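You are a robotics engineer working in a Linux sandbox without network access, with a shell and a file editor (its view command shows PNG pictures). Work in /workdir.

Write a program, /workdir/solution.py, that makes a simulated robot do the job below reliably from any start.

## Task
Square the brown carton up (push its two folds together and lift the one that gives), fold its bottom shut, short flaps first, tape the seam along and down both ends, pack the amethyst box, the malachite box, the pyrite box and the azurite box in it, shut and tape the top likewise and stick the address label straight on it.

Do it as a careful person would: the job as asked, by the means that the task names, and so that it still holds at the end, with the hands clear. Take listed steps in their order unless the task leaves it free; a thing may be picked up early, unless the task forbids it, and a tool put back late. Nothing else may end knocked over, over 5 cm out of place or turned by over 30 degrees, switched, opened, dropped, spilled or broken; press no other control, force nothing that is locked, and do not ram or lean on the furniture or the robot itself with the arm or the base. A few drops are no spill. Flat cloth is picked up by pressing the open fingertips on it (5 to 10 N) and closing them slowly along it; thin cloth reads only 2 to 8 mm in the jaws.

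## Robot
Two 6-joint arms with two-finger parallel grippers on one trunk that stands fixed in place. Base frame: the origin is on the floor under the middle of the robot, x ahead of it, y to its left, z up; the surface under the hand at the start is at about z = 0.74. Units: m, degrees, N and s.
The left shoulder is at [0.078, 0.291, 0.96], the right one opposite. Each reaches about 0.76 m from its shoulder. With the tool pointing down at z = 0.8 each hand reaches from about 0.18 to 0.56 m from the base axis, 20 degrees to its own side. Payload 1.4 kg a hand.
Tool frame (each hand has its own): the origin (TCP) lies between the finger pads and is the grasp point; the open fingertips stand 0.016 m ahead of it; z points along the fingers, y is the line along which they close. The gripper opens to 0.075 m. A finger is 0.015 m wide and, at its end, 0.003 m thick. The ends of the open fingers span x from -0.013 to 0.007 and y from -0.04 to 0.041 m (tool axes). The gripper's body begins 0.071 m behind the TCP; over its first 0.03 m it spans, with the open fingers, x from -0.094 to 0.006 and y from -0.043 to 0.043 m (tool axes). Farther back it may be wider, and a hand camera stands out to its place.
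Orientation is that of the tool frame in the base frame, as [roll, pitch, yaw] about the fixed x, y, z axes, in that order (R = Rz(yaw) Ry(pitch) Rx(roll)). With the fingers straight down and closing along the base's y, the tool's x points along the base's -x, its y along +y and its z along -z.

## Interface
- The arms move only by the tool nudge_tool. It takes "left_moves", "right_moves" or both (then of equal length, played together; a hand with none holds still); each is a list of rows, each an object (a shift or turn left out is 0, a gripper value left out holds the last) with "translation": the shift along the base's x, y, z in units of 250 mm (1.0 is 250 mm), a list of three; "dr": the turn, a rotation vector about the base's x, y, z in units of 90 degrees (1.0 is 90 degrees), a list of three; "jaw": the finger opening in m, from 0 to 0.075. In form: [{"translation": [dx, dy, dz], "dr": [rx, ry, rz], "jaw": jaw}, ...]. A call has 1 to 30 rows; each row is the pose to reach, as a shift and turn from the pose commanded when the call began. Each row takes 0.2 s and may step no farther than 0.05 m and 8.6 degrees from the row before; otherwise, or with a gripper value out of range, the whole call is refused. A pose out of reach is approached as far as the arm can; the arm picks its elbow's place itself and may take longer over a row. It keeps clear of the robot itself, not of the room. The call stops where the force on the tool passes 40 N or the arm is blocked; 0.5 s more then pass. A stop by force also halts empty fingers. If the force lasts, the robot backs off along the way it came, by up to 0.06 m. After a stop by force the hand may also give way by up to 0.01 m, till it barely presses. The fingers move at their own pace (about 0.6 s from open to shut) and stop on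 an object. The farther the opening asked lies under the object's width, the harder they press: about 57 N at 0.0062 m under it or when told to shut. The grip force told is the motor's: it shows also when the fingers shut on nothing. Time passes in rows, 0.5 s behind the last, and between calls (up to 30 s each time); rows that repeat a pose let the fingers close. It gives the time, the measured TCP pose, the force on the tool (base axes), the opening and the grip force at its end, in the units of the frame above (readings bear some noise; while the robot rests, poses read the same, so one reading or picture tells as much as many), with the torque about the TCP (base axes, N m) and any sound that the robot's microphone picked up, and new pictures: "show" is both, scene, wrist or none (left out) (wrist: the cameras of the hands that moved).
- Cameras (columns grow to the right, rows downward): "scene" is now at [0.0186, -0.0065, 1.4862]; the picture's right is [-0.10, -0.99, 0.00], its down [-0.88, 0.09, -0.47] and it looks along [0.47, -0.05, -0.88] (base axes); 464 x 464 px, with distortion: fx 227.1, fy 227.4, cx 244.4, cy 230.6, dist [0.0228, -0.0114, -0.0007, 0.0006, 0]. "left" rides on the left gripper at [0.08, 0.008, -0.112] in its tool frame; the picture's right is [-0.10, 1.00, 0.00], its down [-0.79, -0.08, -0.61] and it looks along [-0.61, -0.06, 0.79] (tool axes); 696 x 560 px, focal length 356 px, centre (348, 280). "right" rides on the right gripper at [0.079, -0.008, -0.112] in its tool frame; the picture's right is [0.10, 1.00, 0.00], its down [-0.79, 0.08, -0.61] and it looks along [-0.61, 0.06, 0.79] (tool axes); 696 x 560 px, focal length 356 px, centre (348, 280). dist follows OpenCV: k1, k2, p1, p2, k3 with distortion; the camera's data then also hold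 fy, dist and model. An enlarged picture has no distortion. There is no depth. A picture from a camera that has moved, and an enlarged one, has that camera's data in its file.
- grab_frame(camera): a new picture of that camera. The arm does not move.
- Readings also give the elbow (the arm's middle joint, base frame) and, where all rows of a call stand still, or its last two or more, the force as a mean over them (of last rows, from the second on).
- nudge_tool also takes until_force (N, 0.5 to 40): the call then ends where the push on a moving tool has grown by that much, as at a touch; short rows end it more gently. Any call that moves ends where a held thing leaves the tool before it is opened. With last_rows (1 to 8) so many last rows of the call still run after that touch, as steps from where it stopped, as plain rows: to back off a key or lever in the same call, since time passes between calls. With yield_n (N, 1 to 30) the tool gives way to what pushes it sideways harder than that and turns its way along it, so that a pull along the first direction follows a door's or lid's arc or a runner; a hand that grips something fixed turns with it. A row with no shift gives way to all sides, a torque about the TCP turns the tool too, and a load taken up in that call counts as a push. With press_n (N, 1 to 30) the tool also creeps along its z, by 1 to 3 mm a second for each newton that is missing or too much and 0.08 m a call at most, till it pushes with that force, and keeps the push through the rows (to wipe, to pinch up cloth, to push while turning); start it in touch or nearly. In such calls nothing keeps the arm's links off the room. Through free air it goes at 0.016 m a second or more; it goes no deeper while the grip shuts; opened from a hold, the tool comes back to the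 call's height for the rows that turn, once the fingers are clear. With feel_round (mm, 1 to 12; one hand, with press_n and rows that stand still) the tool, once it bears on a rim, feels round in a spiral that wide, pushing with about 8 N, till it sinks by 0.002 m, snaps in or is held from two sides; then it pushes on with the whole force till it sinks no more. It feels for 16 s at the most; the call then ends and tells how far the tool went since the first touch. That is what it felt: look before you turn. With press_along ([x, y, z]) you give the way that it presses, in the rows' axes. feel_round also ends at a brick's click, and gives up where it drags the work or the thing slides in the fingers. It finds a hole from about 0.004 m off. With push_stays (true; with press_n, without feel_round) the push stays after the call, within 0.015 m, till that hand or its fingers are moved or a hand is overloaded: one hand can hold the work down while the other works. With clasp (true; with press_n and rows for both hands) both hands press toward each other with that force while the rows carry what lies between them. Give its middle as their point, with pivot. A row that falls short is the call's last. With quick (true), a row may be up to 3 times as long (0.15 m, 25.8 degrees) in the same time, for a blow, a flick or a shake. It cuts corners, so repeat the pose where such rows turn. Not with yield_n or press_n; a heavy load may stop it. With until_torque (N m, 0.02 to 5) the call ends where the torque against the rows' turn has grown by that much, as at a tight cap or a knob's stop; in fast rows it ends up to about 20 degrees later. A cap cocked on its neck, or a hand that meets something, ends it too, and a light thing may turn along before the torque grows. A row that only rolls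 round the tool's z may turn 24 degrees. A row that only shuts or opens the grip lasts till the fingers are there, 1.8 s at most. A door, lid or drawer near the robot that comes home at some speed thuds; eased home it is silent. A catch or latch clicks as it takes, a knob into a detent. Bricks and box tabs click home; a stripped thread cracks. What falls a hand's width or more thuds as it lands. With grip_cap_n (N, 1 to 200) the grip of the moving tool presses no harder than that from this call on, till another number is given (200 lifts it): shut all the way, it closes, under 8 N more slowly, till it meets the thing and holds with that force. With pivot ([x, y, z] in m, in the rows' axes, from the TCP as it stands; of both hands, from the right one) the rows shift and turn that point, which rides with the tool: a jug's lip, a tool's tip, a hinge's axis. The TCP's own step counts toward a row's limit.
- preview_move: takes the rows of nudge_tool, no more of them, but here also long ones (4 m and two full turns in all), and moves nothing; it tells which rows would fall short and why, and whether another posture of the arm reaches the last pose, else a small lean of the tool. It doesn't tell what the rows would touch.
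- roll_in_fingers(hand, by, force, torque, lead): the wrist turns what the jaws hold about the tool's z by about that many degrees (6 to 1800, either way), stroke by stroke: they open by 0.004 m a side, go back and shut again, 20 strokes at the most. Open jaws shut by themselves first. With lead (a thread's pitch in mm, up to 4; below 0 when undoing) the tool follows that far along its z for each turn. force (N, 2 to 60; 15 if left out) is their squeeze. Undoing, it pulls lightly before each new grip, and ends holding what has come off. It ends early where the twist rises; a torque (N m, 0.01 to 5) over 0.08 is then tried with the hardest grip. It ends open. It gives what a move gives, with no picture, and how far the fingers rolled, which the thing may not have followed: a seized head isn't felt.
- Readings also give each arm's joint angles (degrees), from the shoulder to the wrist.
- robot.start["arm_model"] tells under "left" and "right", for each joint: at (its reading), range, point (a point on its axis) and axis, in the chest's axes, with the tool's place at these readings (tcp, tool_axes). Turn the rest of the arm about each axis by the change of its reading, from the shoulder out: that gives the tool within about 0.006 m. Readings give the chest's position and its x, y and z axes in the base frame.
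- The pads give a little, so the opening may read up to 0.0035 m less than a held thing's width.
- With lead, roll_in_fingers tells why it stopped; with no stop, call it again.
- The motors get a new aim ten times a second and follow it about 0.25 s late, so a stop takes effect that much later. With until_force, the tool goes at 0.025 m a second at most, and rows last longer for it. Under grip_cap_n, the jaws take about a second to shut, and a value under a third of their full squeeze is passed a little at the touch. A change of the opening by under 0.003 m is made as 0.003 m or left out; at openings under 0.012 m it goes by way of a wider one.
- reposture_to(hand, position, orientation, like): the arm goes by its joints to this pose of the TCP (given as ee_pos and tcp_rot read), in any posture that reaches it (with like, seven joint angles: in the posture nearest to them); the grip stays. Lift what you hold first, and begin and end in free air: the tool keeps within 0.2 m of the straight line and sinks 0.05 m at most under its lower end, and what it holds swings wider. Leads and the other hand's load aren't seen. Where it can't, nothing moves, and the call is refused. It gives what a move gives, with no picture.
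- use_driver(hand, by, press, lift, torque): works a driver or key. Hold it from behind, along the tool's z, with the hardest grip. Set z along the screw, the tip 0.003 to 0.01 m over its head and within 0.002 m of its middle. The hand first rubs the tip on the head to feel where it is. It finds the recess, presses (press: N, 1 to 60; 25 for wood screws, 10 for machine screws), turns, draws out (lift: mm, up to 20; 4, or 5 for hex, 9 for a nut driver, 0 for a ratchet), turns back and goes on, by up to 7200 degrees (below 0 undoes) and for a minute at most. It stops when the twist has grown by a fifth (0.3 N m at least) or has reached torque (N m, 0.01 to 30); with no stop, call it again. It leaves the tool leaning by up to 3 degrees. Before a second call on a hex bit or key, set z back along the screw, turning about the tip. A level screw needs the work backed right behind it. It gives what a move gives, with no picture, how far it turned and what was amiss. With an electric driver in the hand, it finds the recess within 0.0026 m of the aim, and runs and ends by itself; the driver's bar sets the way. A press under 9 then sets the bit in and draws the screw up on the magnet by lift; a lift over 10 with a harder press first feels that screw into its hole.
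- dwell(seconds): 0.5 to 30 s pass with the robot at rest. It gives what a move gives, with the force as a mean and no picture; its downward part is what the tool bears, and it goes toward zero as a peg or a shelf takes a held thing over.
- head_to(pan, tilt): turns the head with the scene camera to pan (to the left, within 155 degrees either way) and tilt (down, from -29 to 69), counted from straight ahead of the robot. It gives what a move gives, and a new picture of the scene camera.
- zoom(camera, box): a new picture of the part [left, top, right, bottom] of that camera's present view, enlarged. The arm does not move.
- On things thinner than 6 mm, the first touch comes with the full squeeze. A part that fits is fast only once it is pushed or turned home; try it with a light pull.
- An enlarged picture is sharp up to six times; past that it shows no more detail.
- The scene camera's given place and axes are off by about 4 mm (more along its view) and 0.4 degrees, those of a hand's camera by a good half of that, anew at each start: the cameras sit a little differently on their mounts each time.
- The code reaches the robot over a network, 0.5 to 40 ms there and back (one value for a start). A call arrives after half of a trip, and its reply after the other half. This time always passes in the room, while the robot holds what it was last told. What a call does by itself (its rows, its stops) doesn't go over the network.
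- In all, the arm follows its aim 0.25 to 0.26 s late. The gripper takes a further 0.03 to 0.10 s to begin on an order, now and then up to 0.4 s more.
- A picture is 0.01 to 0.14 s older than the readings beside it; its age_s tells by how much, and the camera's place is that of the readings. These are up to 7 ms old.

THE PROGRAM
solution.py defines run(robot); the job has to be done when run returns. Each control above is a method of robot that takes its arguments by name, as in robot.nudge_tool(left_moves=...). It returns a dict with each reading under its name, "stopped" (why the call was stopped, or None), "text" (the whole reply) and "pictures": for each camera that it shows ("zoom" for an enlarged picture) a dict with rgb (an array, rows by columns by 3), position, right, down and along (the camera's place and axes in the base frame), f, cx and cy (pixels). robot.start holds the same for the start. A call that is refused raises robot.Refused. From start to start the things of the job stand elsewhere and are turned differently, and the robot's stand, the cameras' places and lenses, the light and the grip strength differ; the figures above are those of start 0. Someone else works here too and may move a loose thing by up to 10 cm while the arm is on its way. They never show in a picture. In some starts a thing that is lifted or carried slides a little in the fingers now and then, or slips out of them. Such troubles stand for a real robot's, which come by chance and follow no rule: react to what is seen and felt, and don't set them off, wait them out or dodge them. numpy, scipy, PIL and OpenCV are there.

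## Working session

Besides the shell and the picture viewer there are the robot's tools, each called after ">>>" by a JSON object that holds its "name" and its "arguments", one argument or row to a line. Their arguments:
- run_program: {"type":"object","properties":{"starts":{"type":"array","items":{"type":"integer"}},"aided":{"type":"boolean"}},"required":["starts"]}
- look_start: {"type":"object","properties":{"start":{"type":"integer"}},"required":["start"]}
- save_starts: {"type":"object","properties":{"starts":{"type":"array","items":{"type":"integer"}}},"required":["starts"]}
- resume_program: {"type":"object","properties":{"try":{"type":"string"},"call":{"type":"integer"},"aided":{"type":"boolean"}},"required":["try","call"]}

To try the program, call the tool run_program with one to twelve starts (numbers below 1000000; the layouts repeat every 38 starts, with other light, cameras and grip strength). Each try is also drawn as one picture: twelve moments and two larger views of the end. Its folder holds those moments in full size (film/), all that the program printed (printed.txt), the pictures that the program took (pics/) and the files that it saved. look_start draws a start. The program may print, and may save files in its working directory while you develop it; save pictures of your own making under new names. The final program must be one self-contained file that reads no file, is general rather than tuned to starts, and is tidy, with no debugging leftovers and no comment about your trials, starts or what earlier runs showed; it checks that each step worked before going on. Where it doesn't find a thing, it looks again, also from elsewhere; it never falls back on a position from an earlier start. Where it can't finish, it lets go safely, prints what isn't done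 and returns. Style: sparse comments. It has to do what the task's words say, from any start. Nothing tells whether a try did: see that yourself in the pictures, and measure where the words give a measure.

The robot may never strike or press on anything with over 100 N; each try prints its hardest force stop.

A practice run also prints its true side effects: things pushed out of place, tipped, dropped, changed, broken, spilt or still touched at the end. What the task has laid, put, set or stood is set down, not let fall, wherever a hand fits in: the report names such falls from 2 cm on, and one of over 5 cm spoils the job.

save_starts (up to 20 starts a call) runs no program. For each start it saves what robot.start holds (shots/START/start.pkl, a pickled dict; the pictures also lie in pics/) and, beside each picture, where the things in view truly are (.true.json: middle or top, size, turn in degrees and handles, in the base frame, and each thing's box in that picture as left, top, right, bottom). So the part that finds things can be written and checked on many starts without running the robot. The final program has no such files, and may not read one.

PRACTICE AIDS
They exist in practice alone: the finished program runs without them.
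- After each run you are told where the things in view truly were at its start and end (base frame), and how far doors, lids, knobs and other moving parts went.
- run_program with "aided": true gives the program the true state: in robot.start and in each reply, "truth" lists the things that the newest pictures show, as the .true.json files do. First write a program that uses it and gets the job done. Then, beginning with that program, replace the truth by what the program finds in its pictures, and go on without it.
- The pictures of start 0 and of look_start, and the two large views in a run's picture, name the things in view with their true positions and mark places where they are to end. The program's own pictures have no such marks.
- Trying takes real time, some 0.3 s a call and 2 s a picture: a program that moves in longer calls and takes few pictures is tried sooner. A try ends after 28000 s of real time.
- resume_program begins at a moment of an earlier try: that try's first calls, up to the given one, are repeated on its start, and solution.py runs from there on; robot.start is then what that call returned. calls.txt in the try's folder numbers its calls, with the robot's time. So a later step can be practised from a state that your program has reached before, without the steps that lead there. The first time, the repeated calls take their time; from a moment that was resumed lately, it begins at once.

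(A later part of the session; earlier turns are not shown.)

View /tmp/m.png

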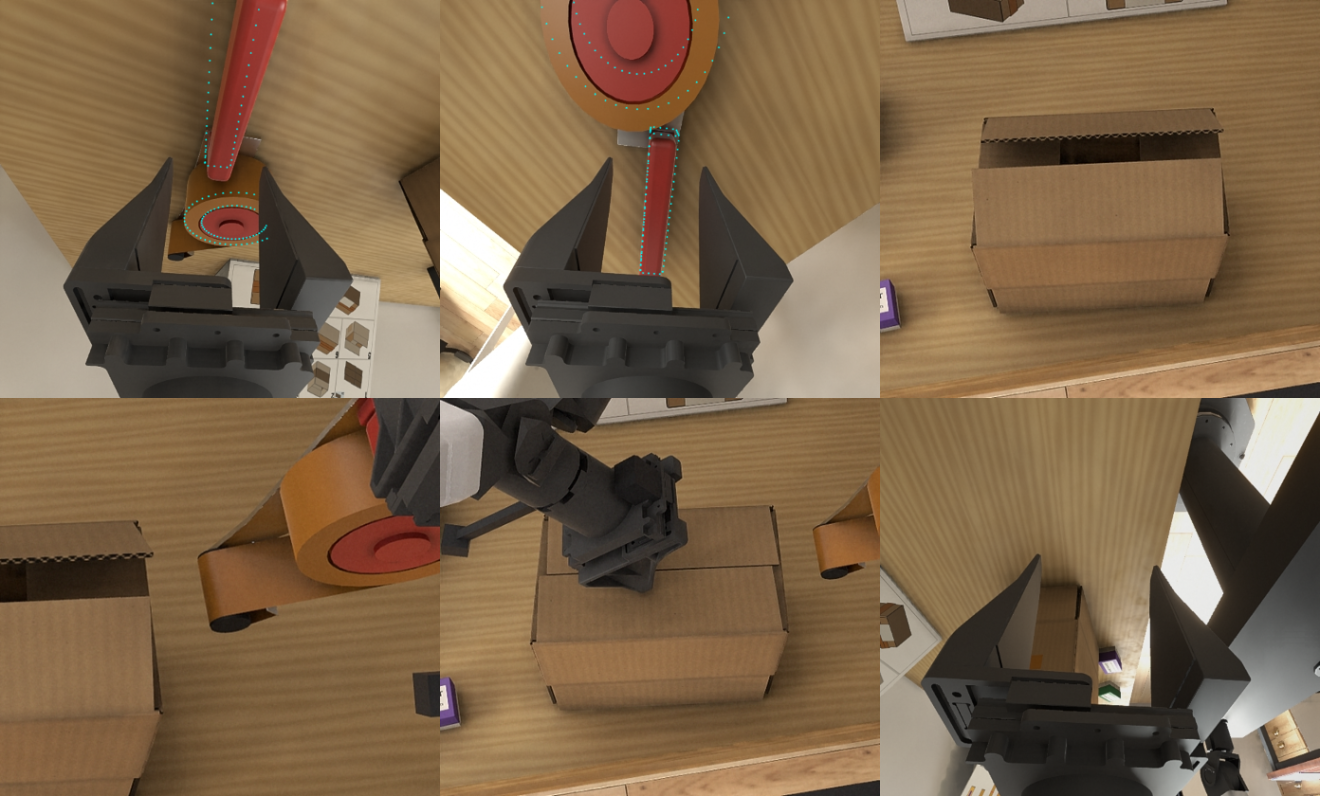

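```bash
cd /workdir && wc -l src/*.py && cat src/a_kin.py src/a_shape.py src/b_bot.py
```

```text
  152 src/a_kin.py
   41 src/a_shape.py
  162 src/b_bot.py
  145 src/c_things.py
  264 src/d_eye.py
  164 src/e_job.py
  287 src/f_open.py
   86 src/g_flaps.py
  203 src/h_boxes.py
  166 src/i_tape.py
   71 src/j_label.py
   10 src/z_run.py
   97 src/zz_dev.py
 1848 total
"""Erects a carton, tapes its bottom, packs four boxes, tapes its top and labels it."""
import itertools
import re
from dataclasses import dataclass, replace

import cv2
import numpy as np
from scipy.spatial.transform import Rotation

TABLE = 0.74
UP = np.array([0.0, 0.0, 1.0])
EX = np.array([1.0, 0.0, 0.0])
EY = np.array([0.0, 1.0, 0.0])


# ---------------------------------------------------------------- geometry

def vec(*a):
    return np.array(a, float)


def unit(v):
    v = np.asarray(v, float)
    return v / np.linalg.norm(v)


def cos(deg):
    return np.cos(np.radians(deg))


def sin(deg):
    return np.sin(np.radians(deg))


def rot(axis, deg):
    x, y, z = axis
    K = np.array([[0, -z, y], [z, 0, -x], [-y, x, 0]])
    return np.eye(3) + sin(deg) * K + (1 - cos(deg)) * K @ K


def rotvec(R):
    return Rotation.from_matrix(R).as_rotvec()


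def from_rotvec(v):
    return Rotation.from_rotvec(v).as_matrix()


def angle_of(R):
    return np.degrees(np.linalg.norm(rotvec(R)))


def wrap(deg, period=360.0):
    return (deg + period / 2) % period - period / 2


def heading(deg):
    return vec(cos(deg), sin(deg), 0)


def level(p, z=0.0):
    return vec(p[0], p[1], z)


def apart(p, q):
    return np.hypot(p[0] - q[0], p[1] - q[1])


def yaw_of(v):
    return np.degrees(np.arctan2(v[1], v[0]))


def frame(z, y):
    """Tool axes with the fingers along z, closing as nearly as can be along y."""
    z = unit(z)
    y = unit(y - z * (z @ y))
    return np.column_stack([np.cross(y, z), y, z])


def down(yaw=0.0, lean=0.0, side=0.0):
    """Fingers down, turned by yaw; lean swings the tips ahead, side swings them to the left."""
    return rot(UP, yaw) @ rot(EX, side) @ rot(EY, -lean) @ np.diag([-1.0, 1.0, -1.0])


# -------------------------------------------------------------- kinematics

UPPER, FORE, FORE_BEND, WRIST, TOOL_Z, TOOL_X = 0.264, 0.2522, 13.76, 0.0741, 0.1662, 0.044
LIMITS = np.array([[-148, 173], [-88, 118], [2, 175], [-88, 88], [2, 178], [-118, 118]], float)
SIDE = {'left': 1.0, 'right': -1.0}


def links(hand, q):
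    """Shoulder, elbow, wrist, wrist centre, TCP and tool axes at six joint angles."""
    s = SIDE[hand]
    A = rot(UP, -s * q[0])
    shoulder = vec(0.06, 0.3 * s, 0.96) + A @ vec(0.02, 0, 0)
    elbow = shoulder + A @ rot(EY, q[1]) @ UP * UPPER
    wrist = elbow + A @ rot(EY, q[1] + q[2] - FORE_BEND) @ UP * FORE
    B = A @ rot(EY, q[1] + q[2] + q[3])
    centre = wrist + B @ UP * WRIST
    R = B @ rot(EX, -s * (q[4] - 90)) @ rot(UP, -s * q[5])
    return shoulder, elbow, wrist, centre, centre + R @ vec(TOOL_X, 0, TOOL_Z), R


def joints(hand, p, R):
    """Joint angles for a tool pose and how many degrees they keep from their ends (below 0: out of reach)."""
    s = SIDE[hand]
    w = p - R @ vec(TOOL_X, 0, TOOL_Z) - vec(0.06, 0.3 * s, 0.96)
    az = np.arctan2(w[1], w[0])
    c, n = np.cos(az), np.sin(az)
    M = np.array([[c, n, 0], [-n, c, 0], [0, 0, 1]]) @ R
    pitch = np.arctan2(M[0, 2], M[2, 2])
    if pitch < -np.pi / 2:
        pitch += 2 * np.pi
    swing = np.arcsin(np.clip(M[1, 2], -1, 1))
    roll = np.arctan2(M[1, 0], M[1, 1])
    r = np.hypot(w[0], w[1]) - 0.02 - WRIST * np.sin(pitch)
    h = w[2] - WRIST * np.cos(pitch)
    d = np.hypot(r, h)
    bend = np.arccos(np.clip((d * d - UPPER ** 2 - FORE ** 2) / (2 * UPPER * FORE), -1, 1))
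    q1 = np.degrees(np.arctan2(r, h) - np.arctan2(FORE * np.sin(bend), UPPER + FORE * np.cos(bend)))
    q2 = np.degrees(bend) + FORE_BEND
    q = vec(-s * np.degrees(az), q1, q2, np.degrees(pitch) - q1 - q2, 90 + s * np.degrees(swing), -s * np.degrees(roll))
    return q, min((q - LIMITS[:, 0]).min(), (LIMITS[:, 1] - q).min(), (UPPER + FORE - 0.004 - d) * 1000)


def room(hand, pose):
    """How far a pose keeps from the joints' ends (degrees) and the hand's camera from the trunk (mm)."""
    camera = pose[0] + pose[1] @ vec(0.08, 0, -0.112)
    trunk = min(max(camera[0] - 0.193, camera[2] - 0.866), max(apart(camera, (0.06, 0.3 * SIDE[hand])) - 0.095, camera[2] - 1.06))
    return min(joints(hand, pose[0], pose[1])[1], trunk * 1000)


def jacobian(hand, q):
    """Shift and turn of the tool for each radian of each joint."""
    p, R = links(hand, q)[4:]
    cols = []
    for k in range(6):
        p1, R1 = links(hand, q + 0.01 * np.eye(6)[k])[4:]
        cols.append(np.r_[p1 - p, rotvec(R1 @ R.T)] / np.radians(0.01))
    return np.array(cols).T


STIFFNESS = vec(80, 80, 80, 10, 10, 10)


def loaded(hand, p, R, force, torque=None):
    """The aim at which the soft joints hold the pose while the tool gives this force (at the fingertips if no torque)."""
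    q = joints(hand, p, R)[0]
    if torque is None:
        torque = np.cross(R @ vec(0, 0, 0.012), force)
    return links(hand, q + np.degrees(jacobian(hand, q).T @ np.r_[force, torque] / STIFFNESS))[4:]


# --------------------------------------------------------------- clearance

def hand_balls(opening):
    """Balls (x, y, z, radius) in tool axes that fill the gripper and its camera."""
    balls = [(0.08, 0, -0.112, 0.022), (0.045, 0, -0.122, 0.01), (0.01, 0, -0.135, 0.01),
             (-0.044, 0, -0.105, 0.032), (-0.044, 0, -0.14, 0.032), (-0.044, 0, -0.17, 0.034),
             (-0.08, 0, -0.092, 0.016)]
    for s in (-1, 1):
        y = opening / 2
        balls += [(-0.003, s * (y + 0.002), 0.01, 0.006), (-0.006, s * (y + 0.004), -0.006, 0.009),
                  (-0.006, s * (y + 0.009), -0.028, 0.011), (-0.024, s * (y + 0.009), -0.032, 0.011),
                  (-0.008, s * (y + 0.022), -0.053, 0.014), (-0.034, s * (y + 0.02), -0.056, 0.015),
                  (-0.06, s * (y + 0.02), -0.064, 0.014),
                  (-0.008, s * 0.034, -0.08, 0.013), (-0.044, s * 0.034, -0.08, 0.013), (-0.08, s * 0.034, -0.08, 0.013)]
    return np.array(balls)


def arm_balls(hand, p, R, opening, load=()):
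    """Middles and radii of balls that fill the hand with its load, the wrist and the forearm."""
    _, elbow, wrist, centre = links(hand, joints(hand, p, R)[0])[:4]
    across = unit(np.cross(UP, centre - vec(0.06, 0.3 * SIDE[hand], 0)))
    front = np.cross(unit(centre - wrist), across)
    balls = np.vstack([hand_balls(opening), *load])
    more = [centre + front * 0.055, wrist + front * 0.04] + [wrist + (elbow - wrist) * t for t in np.linspace(0, 1, 7)]
    return np.vstack([p + balls[:, :3] @ R.T, more]), np.r_[balls[:, 3], [0.043] * len(more)]


def block(centre, size, yaw):
    return np.asarray(centre, float), np.asarray(size, float) / 2, rot(UP, yaw)


def gap(middles, radii, blocks):
    """Least distance of the balls from the blocks; below 0 where they overlap."""
    least = np.inf
    for centre, half, R in blocks:
        d = np.abs((middles - centre) @ R) - half
        d = np.linalg.norm(np.maximum(d, 0), axis=1) + np.minimum(d.max(axis=1), 0)
        least = min(least, (d - radii).min())
    return least


# ------------------------------------------------------------------ motion

HANDS = ('left', 'right')
TIP = vec(-0.003, 0, 0.014)
PARK = vec(-60, -15, 125, 62, 90, -30)
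TABLE_TOP = block((0.6, 0, TABLE - 0.05), (1.0, 2.0, 0.1), 0)


class Trouble(Exception):
    pass


def blend(a, b, t):
    return a[0] + (b[0] - a[0]) * t, from_rotvec(rotvec(b[1] @ a[1].T) * t) @ a[1]


def raised(pose, height):
    return (pose[0] + UP * height, *pose[1:])


def joint_path(hand, a, b, count):
    qa, qb = joints(hand, a[0], a[1])[0], joints(hand, b[0], b[1])[0]
    return [links(hand, qa + (qb - qa) * (i + 1) / count)[4:] for i in range(count)]


class Bot:
    """Absolute moves on top of nudge_tool.

    A pose is (position, axes, opening or None) as the arm reads it; a goal is a pose for each hand that moves.
    Places are given as the head's camera sees them; offset leads from those to each arm's readings.
    """

    def __init__(self, robot):
        self.robot = robot
        self.now = dict(robot.start)
        self.aim = {h: self.read(h) for h in HANDS}
        self.offset = {h: np.zeros(3) for h in HANDS}
        self.load = {h: () for h in HANDS}

    def note(self, reply):
        self.now.update(reply)
        return reply

    def read(self, hand):
        R = Rotation.from_euler('xyz', self.now[hand + '_tcp_rot'], degrees=True).as_matrix()
        return vec(*self.now[hand + '_ee_pos']), R

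    def width(self, hand):
        return self.now[hand + '_width']

    def point(self, hand, at=TIP):
        p, R = self.read(hand)
        return p + R @ at - self.offset[hand]

    def pose(self, hand, P, R, jaw=None, at=TIP, force=None, torque=None):
        """The aim that puts the tool's point `at` on P, pushing with this force."""
        p = P + self.offset[hand] - R @ at
        return (p, R, jaw) if force is None else (*loaded(hand, p, R, force, torque), jaw)

    def shifted(self, hand, by, jaw=None):
        return self.aim[hand][0] + by, self.aim[hand][1], jaw

    def balls(self, hand, pose):
        opening = pose[2] if len(pose) > 2 and pose[2] is not None else self.width(hand)
        return arm_balls(hand, pose[0] - self.offset[hand], pose[1], opening, self.load[hand])

    def play(self, paths, **options):
        """Runs equally long lists of poses, one row for each."""
        moves = {}
        for h, path in paths.items():
            p0, R0 = self.aim[h]
            moves[h + '_moves'] = [
                {'translation': ((p - p0) / 0.25).tolist(), 'dr': (rotvec(R @ R0.T) / (np.pi / 2)).tolist(),
                 **({} if jaw is None else {'jaw': float(jaw)})} for p, R, jaw in path[:30]]
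        try:
            reply = self.note(self.robot.nudge_tool(**moves, **options))
        except self.robot.Refused as refusal:
            raise Trouble(f'a move was refused: {refusal}')
        why, done = reply['stopped'] or next((k for k in reply if 'out of reach' in k), None), 30
        for h, path in paths.items():
            self.aim[h] = self.read(h) if why else path[:30][-1][:2]
        if why:
            # Card that springs from the fingers ends a call as a dropped load does.
            if 'left the tool' not in why or any(self.load[h] and h + ' hand' in why for h in paths):
                raise Trouble(f'a move ended early: {why}')
            done = int(re.search(r'row (\d+)', why)[1])
            self.go({h: path[:done][-1] for h, path in paths.items()}, **options)
        if done < len(next(iter(paths.values()))):
            self.play({h: path[done:] for h, path in paths.items()}, **options)

    def go(self, *goals, step=0.025, turn=6.0, hold=0, **options):
        """Straight lines through the goals."""
        paths = {h: [] for goal in goals for h in goal}
        last = {h: (*self.aim[h], None) for h in paths}
        for goal in goals:
            goal = {**last, **goal}
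            n = max(max(np.linalg.norm(g[0] - last[h][0]) / step, angle_of(g[1] @ last[h][1].T) / turn) for h, g in goal.items())
            n = max(1, int(np.ceil(n - 1e-6)))
            for h, g in goal.items():
                paths[h] += [(*blend(last[h], g, (i + 1) / n), g[2]) for i in range(n)]
            last = goal
        self.play({h: path + path[-1:] * hold for h, path in paths.items()}, **options)

    def grip(self, hand, opening, rows=4, **options):
        self.play({hand: [(*self.aim[hand], opening)] * rows}, **options)
        return self.width(hand)

    def wait(self, seconds):
        self.note(self.robot.dwell(seconds=seconds))

    def settle(self, *hands):
        """In free air: takes up what the hands rest off their aims."""
        goal = {h: (*self.aim[h], None) for h in hands if np.linalg.norm(self.read(h)[0] - self.aim[h][0]) > 0.0025
                or angle_of(self.read(h)[1] @ self.aim[h][1].T) > 1.5}
        for h in goal:
            self.aim[h] = self.read(h)
        if goal:
            self.go(goal)

    def route(self, hand, goal, blocks):
        """Waypoints to a pose that keep the arm clear of the blocks."""
        start = (*self.aim[hand], None)
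        wide = max(self.width(hand), goal[2] or 0)

        def clear(pose):
            return gap(*self.balls(hand, (pose[0], pose[1], wide)), blocks)

        def lifted(pose, height):
            shoulder = vec(0.06, 0.3 * SIDE[hand], pose[0][2])
            for inward in (0, 0.03, 0.06, 0.1):
                higher = (pose[0] + UP * height + unit(shoulder - pose[0]) * inward, pose[1], None)
                if room(hand, higher) > 3:
                    return [higher]
            return []

        need, best = min(0.025, clear(start), clear(goal)) - 0.003, None
        for a, b in ((0, 0), (0.05, 0), (0, 0.05), (0.05, 0.05), (0.1, 0.05), (0.05, 0.1), (0.1, 0.1), (0.16, 0.16), (0.22, 0.22)):
            way = (lifted(start, a) if a else []) + (lifted(goal, b) if b else []) + [goal]
            least = min(clear(p) for u, v in zip([start] + way, way) for p in joint_path(hand, u, v, 10))
            if least >= need:
                return way
            if best is None or least > best[0]:
                best = least, way
        return best[1]

    def travel(self, goal, blocks, pace=0.04):
        """Goes to a goal by the joints, which never leaves the arms' reach."""
        paths = {}
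        for h, pose in goal.items():
            last, paths[h] = self.aim[h], []
            for way in self.route(h, pose, blocks + [TABLE_TOP]):
                for count in range(1, 100):
                    leg = joint_path(h, last, way, count)
                    if all(np.linalg.norm(u[0] - v[0]) < pace and angle_of(u[1] @ v[1].T) < pace * 205
                           for u, v in zip([last] + leg, leg)):
                        break
                paths[h] += [(*p, way[2]) for p in leg]
                last = way
        count = max(map(len, paths.values()))
        self.play({h: path + path[-1:] * (count - len(path)) for h, path in paths.items()})
```

```bash
cd /workdir && cat src/c_things.py src/d_eye.py
```

```text
# ------------------------------------------------------------------ things

LENGTH, WIDTH, WALL, FLAP, CARD = 0.213, 0.143, 0.096, 0.07, 0.004
BOX = vec(0.062, 0.046, 0.034)
LABEL, LABEL_Z = vec(0.114, 0.076, 0.001), 0.815
GUN_Z = 0.769
ROLL, ROLLER, HANDLE = vec(0.037, 0.0075, 0), vec(0.142, -0.051, 0), vec(-0.093, -0.017, 0)
ROLLER_RADIUS = 0.0115
NEAR, RIGHT, FAR, LEFT = range(4)
UNFOLDED, SHUT = (0, 0, 0, 0), (90, 90, 90, 90)


@dataclass(frozen=True, eq=False)
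class Thing:
    """Something that lies on the table; parts() are cuboids about its middle, x along its yaw."""
    centre: np.ndarray
    yaw: float

    @property
    def ahead(self):
        return heading(self.yaw)

    @property
    def right(self):
        return heading(self.yaw - 90)

    def place(self, local):
        return self.centre + np.asarray(local) @ rot(UP, self.yaw).T

    def blocks(self):
        return [(self.place(c), half, rot(UP, self.yaw) @ R) for c, half, R in self.bulk()]

    def bulk(self):
        return self.parts()

    def marks(self):
        return []

    def differs(self, other, shift, turn):
        return apart(self.centre, other.centre) > shift or abs(wrap(self.yaw - other.yaw)) > turn


def rectangle(x, y, z):
    corners = [vec(x, y, z), vec(-x, y, z), vec(-x, -y, z), vec(x, -y, z)]
    return list(zip(corners, corners[1:] + corners[:1]))


def circle(centre, radius):
    points = [centre + heading(a) * radius for a in range(0, 361, 15)]
    return list(zip(points, points[1:]))


class Box(Thing):
    def parts(self):
        return [block(UP * (TABLE + BOX[2] / 2), BOX, 0)]

    def marks(self):
        return rectangle(0.026, 0.0145, TABLE + BOX[2])


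class Label(Thing):
    """The label on its feeder; it overhangs at its back end."""

    def parts(self):
        return [block(UP * LABEL_Z, LABEL, 0)]

    def bulk(self):
        return self.parts() + [block((0.026, 0, TABLE + 0.0375), (0.118, 0.12, 0.075), 0)]


class Gun(Thing):
    def parts(self):
        return [block(HANDLE + UP * GUN_Z, (0.12, 0.022, 0.026), 0)]

    def marks(self):
        return circle(ROLL + UP * 0.794, 0.055) + circle(ROLL + UP * 0.795, 0.036)

    def bulk(self):
        roll = [block(ROLL + UP * GUN_Z, (0.112, 0.047, 0.058), a) for a in (0, 45, 90, 135)]
        return self.parts() + roll + [block((0.125, -0.025, GUN_Z), (0.08, 0.08, 0.058), 0)]


@dataclass(frozen=True, eq=False)
class Carton(Thing):
    """Flat or lying, its open ends point along its yaw; standing, its long walls face that way.

    turned: it lay on its other face at first. skew: how far it is out of square. flaps: the angles of the upper ones.
    """
    stance: str = 'flat'
    turned: bool = False
    skew: float = 0.0
    flaps: tuple = UNFOLDED

    @property
    def hinge(self):
        return {'bottom up': 0.907, 'upright': 0.839}[self.stance]

    @property
    def middle(self):
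        return level(self.centre, TABLE + (CARD + WIDTH * cos(self.skew)) / 2 if self.stance == 'lying' else self.hinge - 0.0485)

    def at(self, right=0.0, ahead=0.0, up=0.0):
        """A point counted from the middle between the hinges of the upper long flaps."""
        return self.place((ahead, -right, self.hinge + up))

    def parts(self):
        if self.stance == 'flat':
            return [block(UP * (TABLE + 0.0055), (WALL + 2 * FLAP, 0.353, 0.011), 0)]
        axis, across = (EX, -UP) if self.stance == 'lying' else (UP, EX)
        across = (across * cos(self.skew) + EY * sin(self.skew)) * WIDTH / 2
        corners = [UP * self.middle[2] + across * a + EY * b * LENGTH / 2 for a, b in ((-1, 1), (-1, -1), (1, -1), (1, 1))]
        return tube(corners, axis, self.flaps, SHUT if self.stance == 'upright' else UNFOLDED)

    def marks(self):
        if self.stance != 'flat':
            return []
        y, z = -0.035 if self.turned else 0.035, TABLE + 0.011
        return [(vec(x * 0.05, y + d, z), vec(x * 0.114, y + d, z)) for x in (1, -1) for d in (0.003, -0.003)]

    def bulk(self):
        corners = np.array([c + R @ (half * s) for c, half, R in self.parts() for s in CORNERS])
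        low, high = corners.min(axis=0), corners.max(axis=0)
        return [block((low + high) / 2, high - low, 0)]


CORNERS = np.array(list(itertools.product((1.0, -1.0), repeat=3)))


def tube(corners, axis, upper, lower):
    """The four walls between these corners, each followed by its two flaps at the given angles."""
    parts = []
    for k in range(4):
        p, q = corners[k], corners[(k + 1) % 4]
        along, middle, half = unit(q - p), (p + q) / 2, np.linalg.norm(q - p) / 2
        inward = np.cross(axis, along)
        inward = inward * np.sign(inward @ (np.mean(corners, axis=0) - middle))
        reach = 0.0485 if k % 2 == 0 else 0.0445
        parts.append((middle, vec(half, CARD / 2, WALL / 2), np.column_stack([along, inward, axis])))
        for out, angle in ((axis, upper[k]), (-axis, lower[k])):
            way = out * cos(angle) + inward * sin(angle)
            parts.append((middle + out * reach + way * FLAP / 2, vec(half - 0.003, CARD / 2, FLAP / 2),
                          np.column_stack([along, np.cross(way, along), way])))
    return parts


# ------------------------------------------------------------------ vision

SAG = 0.012


class Picture:
    """An undistorted picture; shade holds balls (middles, radii) that may hide things in it."""

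    def __init__(self, data, shade=None):
        self.eye = vec(*data['position'])
        self.axes = np.array([data['right'], data['down'], data['along']], float)
        self.f, self.cx, self.cy = data['f'], data['cx'], data['cy']
        self.rgb = data['rgb'].astype(np.float32)
        self.shade = shade
        self.slopes = {}
        log = np.log(cv2.GaussianBlur(self.rgb, (0, 0), 0.8) + 4)
        red, yellow, light = log[..., 0] - log[..., 1], log[..., 1] - log[..., 2], log[..., 1]
        wood = (red > 0.04) & (red < 0.4) & (yellow > 0.17) & (yellow < 0.62) & (light > 3.8)
        wood = wood if wood.mean() > 0.02 else light > 0
        # Wood and card set the white balance: grey things come out at 0, 0.
        self.red = red - np.median(red[wood]) + 0.19
        self.yellow = yellow - np.median(yellow[wood]) + 0.35
        self.light = light - np.median(light[wood])

    def pixel(self, P):
        d = (np.asarray(P) - self.eye) @ self.axes.T
        z = np.maximum(d[..., 2], 1e-3)
        return np.stack([self.cx + self.f * d[..., 0] / z, self.cy + self.f * d[..., 1] / z], axis=-1)

    def point(self, pixels, z):
        pixels = np.asarray(pixels, float)
        u, v = (pixels[..., 0] - self.cx) / self.f, (pixels[..., 1] - self.cy) / self.f
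        ray = np.stack([u, v, np.ones_like(u)], axis=-1) @ self.axes
        return self.eye + ray * ((z - self.eye[2]) / np.minimum(ray[..., 2], -1e-3))[..., None]

    def scale(self, P):
        return self.f / max((np.asarray(P) - self.eye) @ self.axes[2], 0.05)

    def sample(self, image, P):
        uv = self.pixel(P).astype(np.float32)
        flat = uv.reshape(-1, uv.shape[-2], 2)
        out = np.concatenate([cv2.remap(image, flat[i:i + 30000], None, cv2.INTER_LINEAR) for i in range(0, len(flat), 30000)])
        return out.reshape(uv.shape[:-1] + image.shape[2:])

    def shows(self, P, parts=()):
        """Which points are inside the picture and hidden neither by the arms nor by these cuboids."""
        uv = self.pixel(P)
        seen = (uv > 3).all(axis=1) & (uv < np.array(self.rgb.shape[1::-1]) - 4).all(axis=1)
        sight = self.eye - P
        if self.shade is not None:
            middles, radii = self.shade
            d = middles[None] - P[:, None]
            t = np.clip(np.einsum('nmk,nk->nm', d, sight) / (sight ** 2).sum(axis=1)[:, None], 0, 1)
            seen &= (np.linalg.norm(d - t[..., None] * sight[:, None], axis=2) > radii).all(axis=1)
        for centre, half, R in parts:
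            start, way, half = (P - centre) @ R, sight @ R + 1e-12, np.maximum(half - 0.0004, 1e-5)
            t0, t1 = (-half - start) / way, (half - start) / way
            seen &= np.maximum(np.minimum(t0, t1).max(axis=1), 0) >= np.maximum(t0, t1).min(axis=1)
        return seen

    def edges(self, blur):
        """The colour structure tensor, scaled so that a step of any width reads as its height."""
        blur = round(max(blur, 0.7) * 2) / 2
        if blur not in self.slopes:
            tones = np.dstack([self.light, 0.8 * self.yellow, 2.5 * (self.red - 0.45 * self.yellow)]).astype(np.float32)
            tones = cv2.GaussianBlur(tones, (0, 0), blur) * np.float32(2.5 * np.hypot(blur, 1.1))
            gy, gx = np.gradient(tones, axis=(0, 1))
            self.slopes[blur] = np.dstack([(gx * gx).sum(axis=2), (gx * gy).sum(axis=2), (gy * gy).sum(axis=2)])
        return self.slopes[blur]

    def mask(self, colour):
        r, y, light = self.red, self.yellow, self.light
        return {'amethyst': lambda: (y < -0.16) & (r > 0.06),
                'azurite': lambda: (y < -0.2) & (r < -0.08) & (r < -0.25 * y - 0.16),
                'malachite': lambda: (r < -0.18) & (y > 0.06),
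                'pyrite': lambda: (y > 0.52) & (r < 0.3 * y),
                'red': lambda: (r > 0.5) & (y < 0.4 * r),
                'white': lambda: (np.hypot(r, y) < 0.15) & (light > -0.15)}[colour]()


def blobs(mask, least):
    contours = cv2.findContours(mask.astype(np.uint8), cv2.RETR_EXTERNAL, cv2.CHAIN_APPROX_NONE)[0]
    return [c[:, 0] for c in contours if len(c) >= least]


def footprint(pic, outline, z):
    """Middle, yaw, length and width of the least rectangle round an outline that lies at this height."""
    (x, y), (a, b), yaw = cv2.minAreaRect(pic.point(outline, z)[:, :2].astype(np.float32) * 1000)
    return vec(x, y, 0) / 1000, wrap(yaw + 90 * (b > a), 180), max(a, b) / 1000, min(a, b) / 1000


def cuboid_edges(centre, half, R):
    corners = centre + (CORNERS * half) @ R.T
    return [(corners[i], corners[j]) for i, j in itertools.combinations(range(8), 2)
            if np.abs(CORNERS[i] - CORNERS[j]).sum() == 2 and np.linalg.norm(corners[i] - corners[j]) > 0.006]


def dots(lines, pitch):
    """Points along the lines, and the direction at each."""
    points, ways = [], []
    for p, q in lines:
        n = max(1, round(np.linalg.norm(q - p) / pitch))
        points.append(p + np.outer((np.arange(n) + 0.5) / n, q - p))
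        ways.append(np.tile(unit(q - p), (n, 1)))
    return np.vstack(points), np.vstack(ways)


def outline(pic, thing, pitch, chosen=slice(None)):
    """Dots on those edges of a thing that the picture can show, in the thing's own axes."""
    parts = thing.parts()
    points, ways = dots([e for part in parts[chosen] for e in cuboid_edges(*part)] + thing.marks(), pitch)
    seen = pic.shows(thing.place(points), [(thing.place(c), half, rot(UP, thing.yaw) @ R) for c, half, R in parts])
    return points[seen], ways[seen]


def evidence(pic, P, ways, blur, shifts):
    """For each shift, how well (0 to 1) the picture has edges along the ways at the points."""
    along = pic.pixel(P + ways * 0.002) - pic.pixel(P)
    tx, ty = (along / np.linalg.norm(along, axis=1, keepdims=True)).T
    J = pic.sample(pic.edges(blur * pic.scale(P.mean(axis=0))), P[None] + shifts[:, None])
    across = J[..., 0] * ty * ty - 2 * J[..., 1] * tx * ty + J[..., 2] * tx * tx
    step = np.sqrt(np.maximum(across - 2 * (J[..., 0] + J[..., 2] - across), 0))
    return (step / (step + 0.1)).mean(axis=1)


def fit(pic, thing, reach=0.012, swing=6.0, rise=0.0):
    """Shifts and turns a thing till its edges match the picture; gives it with its score."""
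    size = max(np.linalg.norm(half[:2]) for _, half, _ in thing.bulk())
    score = 0.0
    for step in (size / 30, size / 80, size / 250):
        points, ways = outline(pic, thing, size / 12)
        if len(points) < 12:
            return thing, 0.0
        turn = np.degrees(step / size) * 1.3
        line, lift, yaws = (np.arange(-np.ceil(a / b), np.ceil(a / b) + 0.5) * b
                            for a, b in ((reach, step), (rise, step * 2), (swing, turn)))
        shifts = np.stack(np.meshgrid(line, line, lift), axis=-1).reshape(-1, 3)
        scores = np.array([evidence(pic, thing.centre + points @ rot(UP, thing.yaw + a).T,
                                    ways @ rot(UP, thing.yaw + a).T, step * 0.7, shifts) for a in yaws])
        i, j = np.unravel_index(scores.argmax(), scores.shape)
        thing, score = replace(thing, centre=thing.centre + shifts[j], yaw=thing.yaw + yaws[i]), scores[i, j]
        reach, swing, rise = step * 1.2, turn * 1.2, rise and step * 2
    return thing, score


def best_fit(tries, least):
    thing, score = max(tries, key=lambda t: t[1], default=(None, 0))
    return thing if score >= least else None


def on_table(P):
    return 0.12 < P[0] < 0.8 and -0.8 < P[1] < 0.62


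def find_flat(pics):
    """The flat carton, by the two dark slots between its upper flaps."""
    tries = []
    for pic in pics:
        size = int(0.011 * pic.scale((0.4, -0.15, TABLE))) | 1
        dark = cv2.morphologyEx(pic.light, cv2.MORPH_BLACKHAT, np.ones((size, size), np.uint8))
        for slot in blobs((dark > 0.3) & (pic.yellow > 0.15), 30):
            middle, yaw, length, width = footprint(pic, slot, TABLE + 0.011)
            if 0.04 < length < 0.085 and width < 0.012 and on_table(middle):
                for end, turned in itertools.product((1, -1), (False, True)):
                    centre = middle - rot(UP, yaw) @ vec(0.082 * end, -0.035 if turned else 0.035, 0)
                    tries.append(fit(pic, Carton(centre, yaw, 'flat', turned), 0.012, 4))
    return best_fit(tries, 0.4)


def shows_box(pic, name, box, blocks=()):
    """Whether the lid has its colour there, as far as it can be seen."""
    lid = box.place(dots(rectangle(0.028, 0.019, TABLE + BOX[2]), 0.008)[0])
    seen = lid[pic.shows(lid, blocks)]
    return len(seen) <= 8 or pic.sample(cv2.dilate(pic.mask(name).astype(np.float32), np.ones((7, 7))), seen).mean() > 0.6


def find_box(pics, name):
    tries = []
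    for pic in pics:
        lid = cv2.morphologyEx(pic.mask(name).astype(np.uint8), cv2.MORPH_CLOSE, np.ones((5, 5), np.uint8))
        for blob in blobs(lid, 60):
            middle, yaw, length, width = footprint(pic, blob, TABLE + BOX[2] - 0.004)
            if 0.045 < length < 0.095 and 0.03 < width < 0.075 and on_table(middle):
                tries += [fit(pic, Box(middle, yaw + a), 0.009, 14) for a in ((0, 90) if length < width * 1.15 else (0,))]
    return best_fit(tries, 0.45)


def find_label(pics, z=LABEL_Z):
    tries = []
    for pic in pics:
        size = int(0.018 * pic.scale((0.55, 0.15, LABEL_Z))) | 1
        kernel = cv2.getStructuringElement(cv2.MORPH_ELLIPSE, (size, size))
        paper = np.zeros(pic.light.shape, np.uint8)
        cv2.fillPoly(paper, blobs(pic.mask('white'), 60), 1)
        for blob in blobs(cv2.morphologyEx(paper, cv2.MORPH_OPEN, kernel), 60):
            middle, yaw, length, width = footprint(pic, blob, z)
            if abs(length - LABEL[0]) < 0.02 and abs(width - LABEL[1]) < 0.03 and on_table(middle):
                tries.append(fit(pic, Label(level(middle, z - LABEL_Z), yaw), 0.012, 6))
    return best_fit(tries, 0.5)


def find_gun(pics):
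    """The tape gun, by its red hub and its red handle."""
    tries = []
    for pic in pics:
        reds = blobs(cv2.morphologyEx(pic.mask('red').astype(np.uint8), cv2.MORPH_OPEN, np.ones((7, 7), np.uint8)), 60)
        hubs = [f[0] for f in (footprint(pic, r, 0.795) for r in reds) if 0.055 < f[3] and f[2] < 0.09]
        handles = [f[0] for f in (footprint(pic, r, GUN_Z) for r in reds) if 0.1 < f[2] < 0.17 and f[3] < 0.06]
        for hub, handle in itertools.product(hubs, handles):
            if abs(apart(hub, handle) - apart(ROLL, HANDLE)) < 0.025:
                yaw = yaw_of(hub - handle) - yaw_of(ROLL - HANDLE)
                tries.append(fit(pic, Gun(hub - rot(UP, yaw) @ ROLL, yaw), 0.006, 5))
    return best_fit(tries, 0.3)


def find_tip(pic, P, R):
    """The tip of the dark, closed fingers that are thought to end at P."""
    size = int(0.003 * pic.scale(P)) | 1
    grey = (pic.light < -0.1) & (np.abs(pic.yellow) < 0.19) & (np.abs(pic.red) < 0.12)
    dark = cv2.morphologyEx(grey.astype(np.uint8), cv2.MORPH_OPEN, np.ones((size, size), np.uint8))
    way = unit(pic.pixel(P + R[:, 2] * 0.01) - pic.pixel(P))
    fingers = max(blobs(dark, 60), default=None,
                  key=lambda blob: cv2.pointPolygonTest(blob, tuple(pic.pixel(P - R[:, 2] * 0.06).astype(np.float32)), True))
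    if fingers is None:
        return None
    fingers = fingers[np.linalg.norm(fingers - pic.pixel(P), axis=1) < 0.04 * pic.scale(P)]
    end = fingers[fingers @ way > np.max(fingers @ way, initial=-1e9) - 0.003 * pic.scale(P)]
    seen = pic.point(end.mean(axis=0), P[2] - SAG) if len(end) else None
    return seen if seen is not None and apart(seen, P) < 0.03 else None


def find_roller(pic, P):
    """The black end of the gun's roller, which is thought to be at P."""
    size = int(0.004 * pic.scale(P)) | 1
    black = cv2.morphologyEx((pic.light < -1.1).astype(np.uint8), cv2.MORPH_OPEN, np.ones((size, size), np.uint8))
    spots = [pic.point(cv2.minEnclosingCircle(blob)[0], P[2]) for blob in blobs(black, 12)
             if cv2.minEnclosingCircle(blob)[1] < 0.018 * pic.scale(P)]
    seen = min(spots, key=lambda spot: apart(spot, P), default=None)
    return seen if seen is not None and apart(seen, P) < 0.04 else None


def fit_flaps(pic, carton, which=(NEAR, FAR, RIGHT, LEFT)):
    """Finds the angles of the upper flaps, one after the other."""
    for k in which:
        def score(angle):
            trial = replace(carton, flaps=carton.flaps[:k] + (angle,) + carton.flaps[k + 1:])
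            points, ways = outline(pic, trial, 0.008, slice(3 * k + 1, 3 * k + 2))
            if len(points) < 5:
                return 0
            match = evidence(pic, trial.place(points), ways @ rot(UP, trial.yaw).T, 0.001, np.zeros((1, 3)))[0]
            return (match - 0.2) * np.sqrt(len(points))
        angle = max(np.arange(-12, 93 if k in (NEAR, FAR) else 118, 2.0), key=score)
        carton = replace(carton, flaps=carton.flaps[:k] + (angle,) + carton.flaps[k + 1:])
    return carton


def find_carton(pic, guess, wide):
    carton, score = fit(pic, guess, 0.11 if wide else 0.025, 45 if wide else 12)
    if guess.stance != 'upright' and guess.flaps[NEAR] < 30:
        for skews, reach, swing in ((np.arange(-24, 25, 8), 0.008, 8), (np.arange(-3, 4, 3), 0.003, 2)):
            carton, score = max((fit(pic, replace(carton, skew=carton.skew + a), reach, swing) for a in skews), key=lambda t: t[1])
    return replace(carton, yaw=wrap(carton.yaw, 180)) if score > 0.3 else None
```

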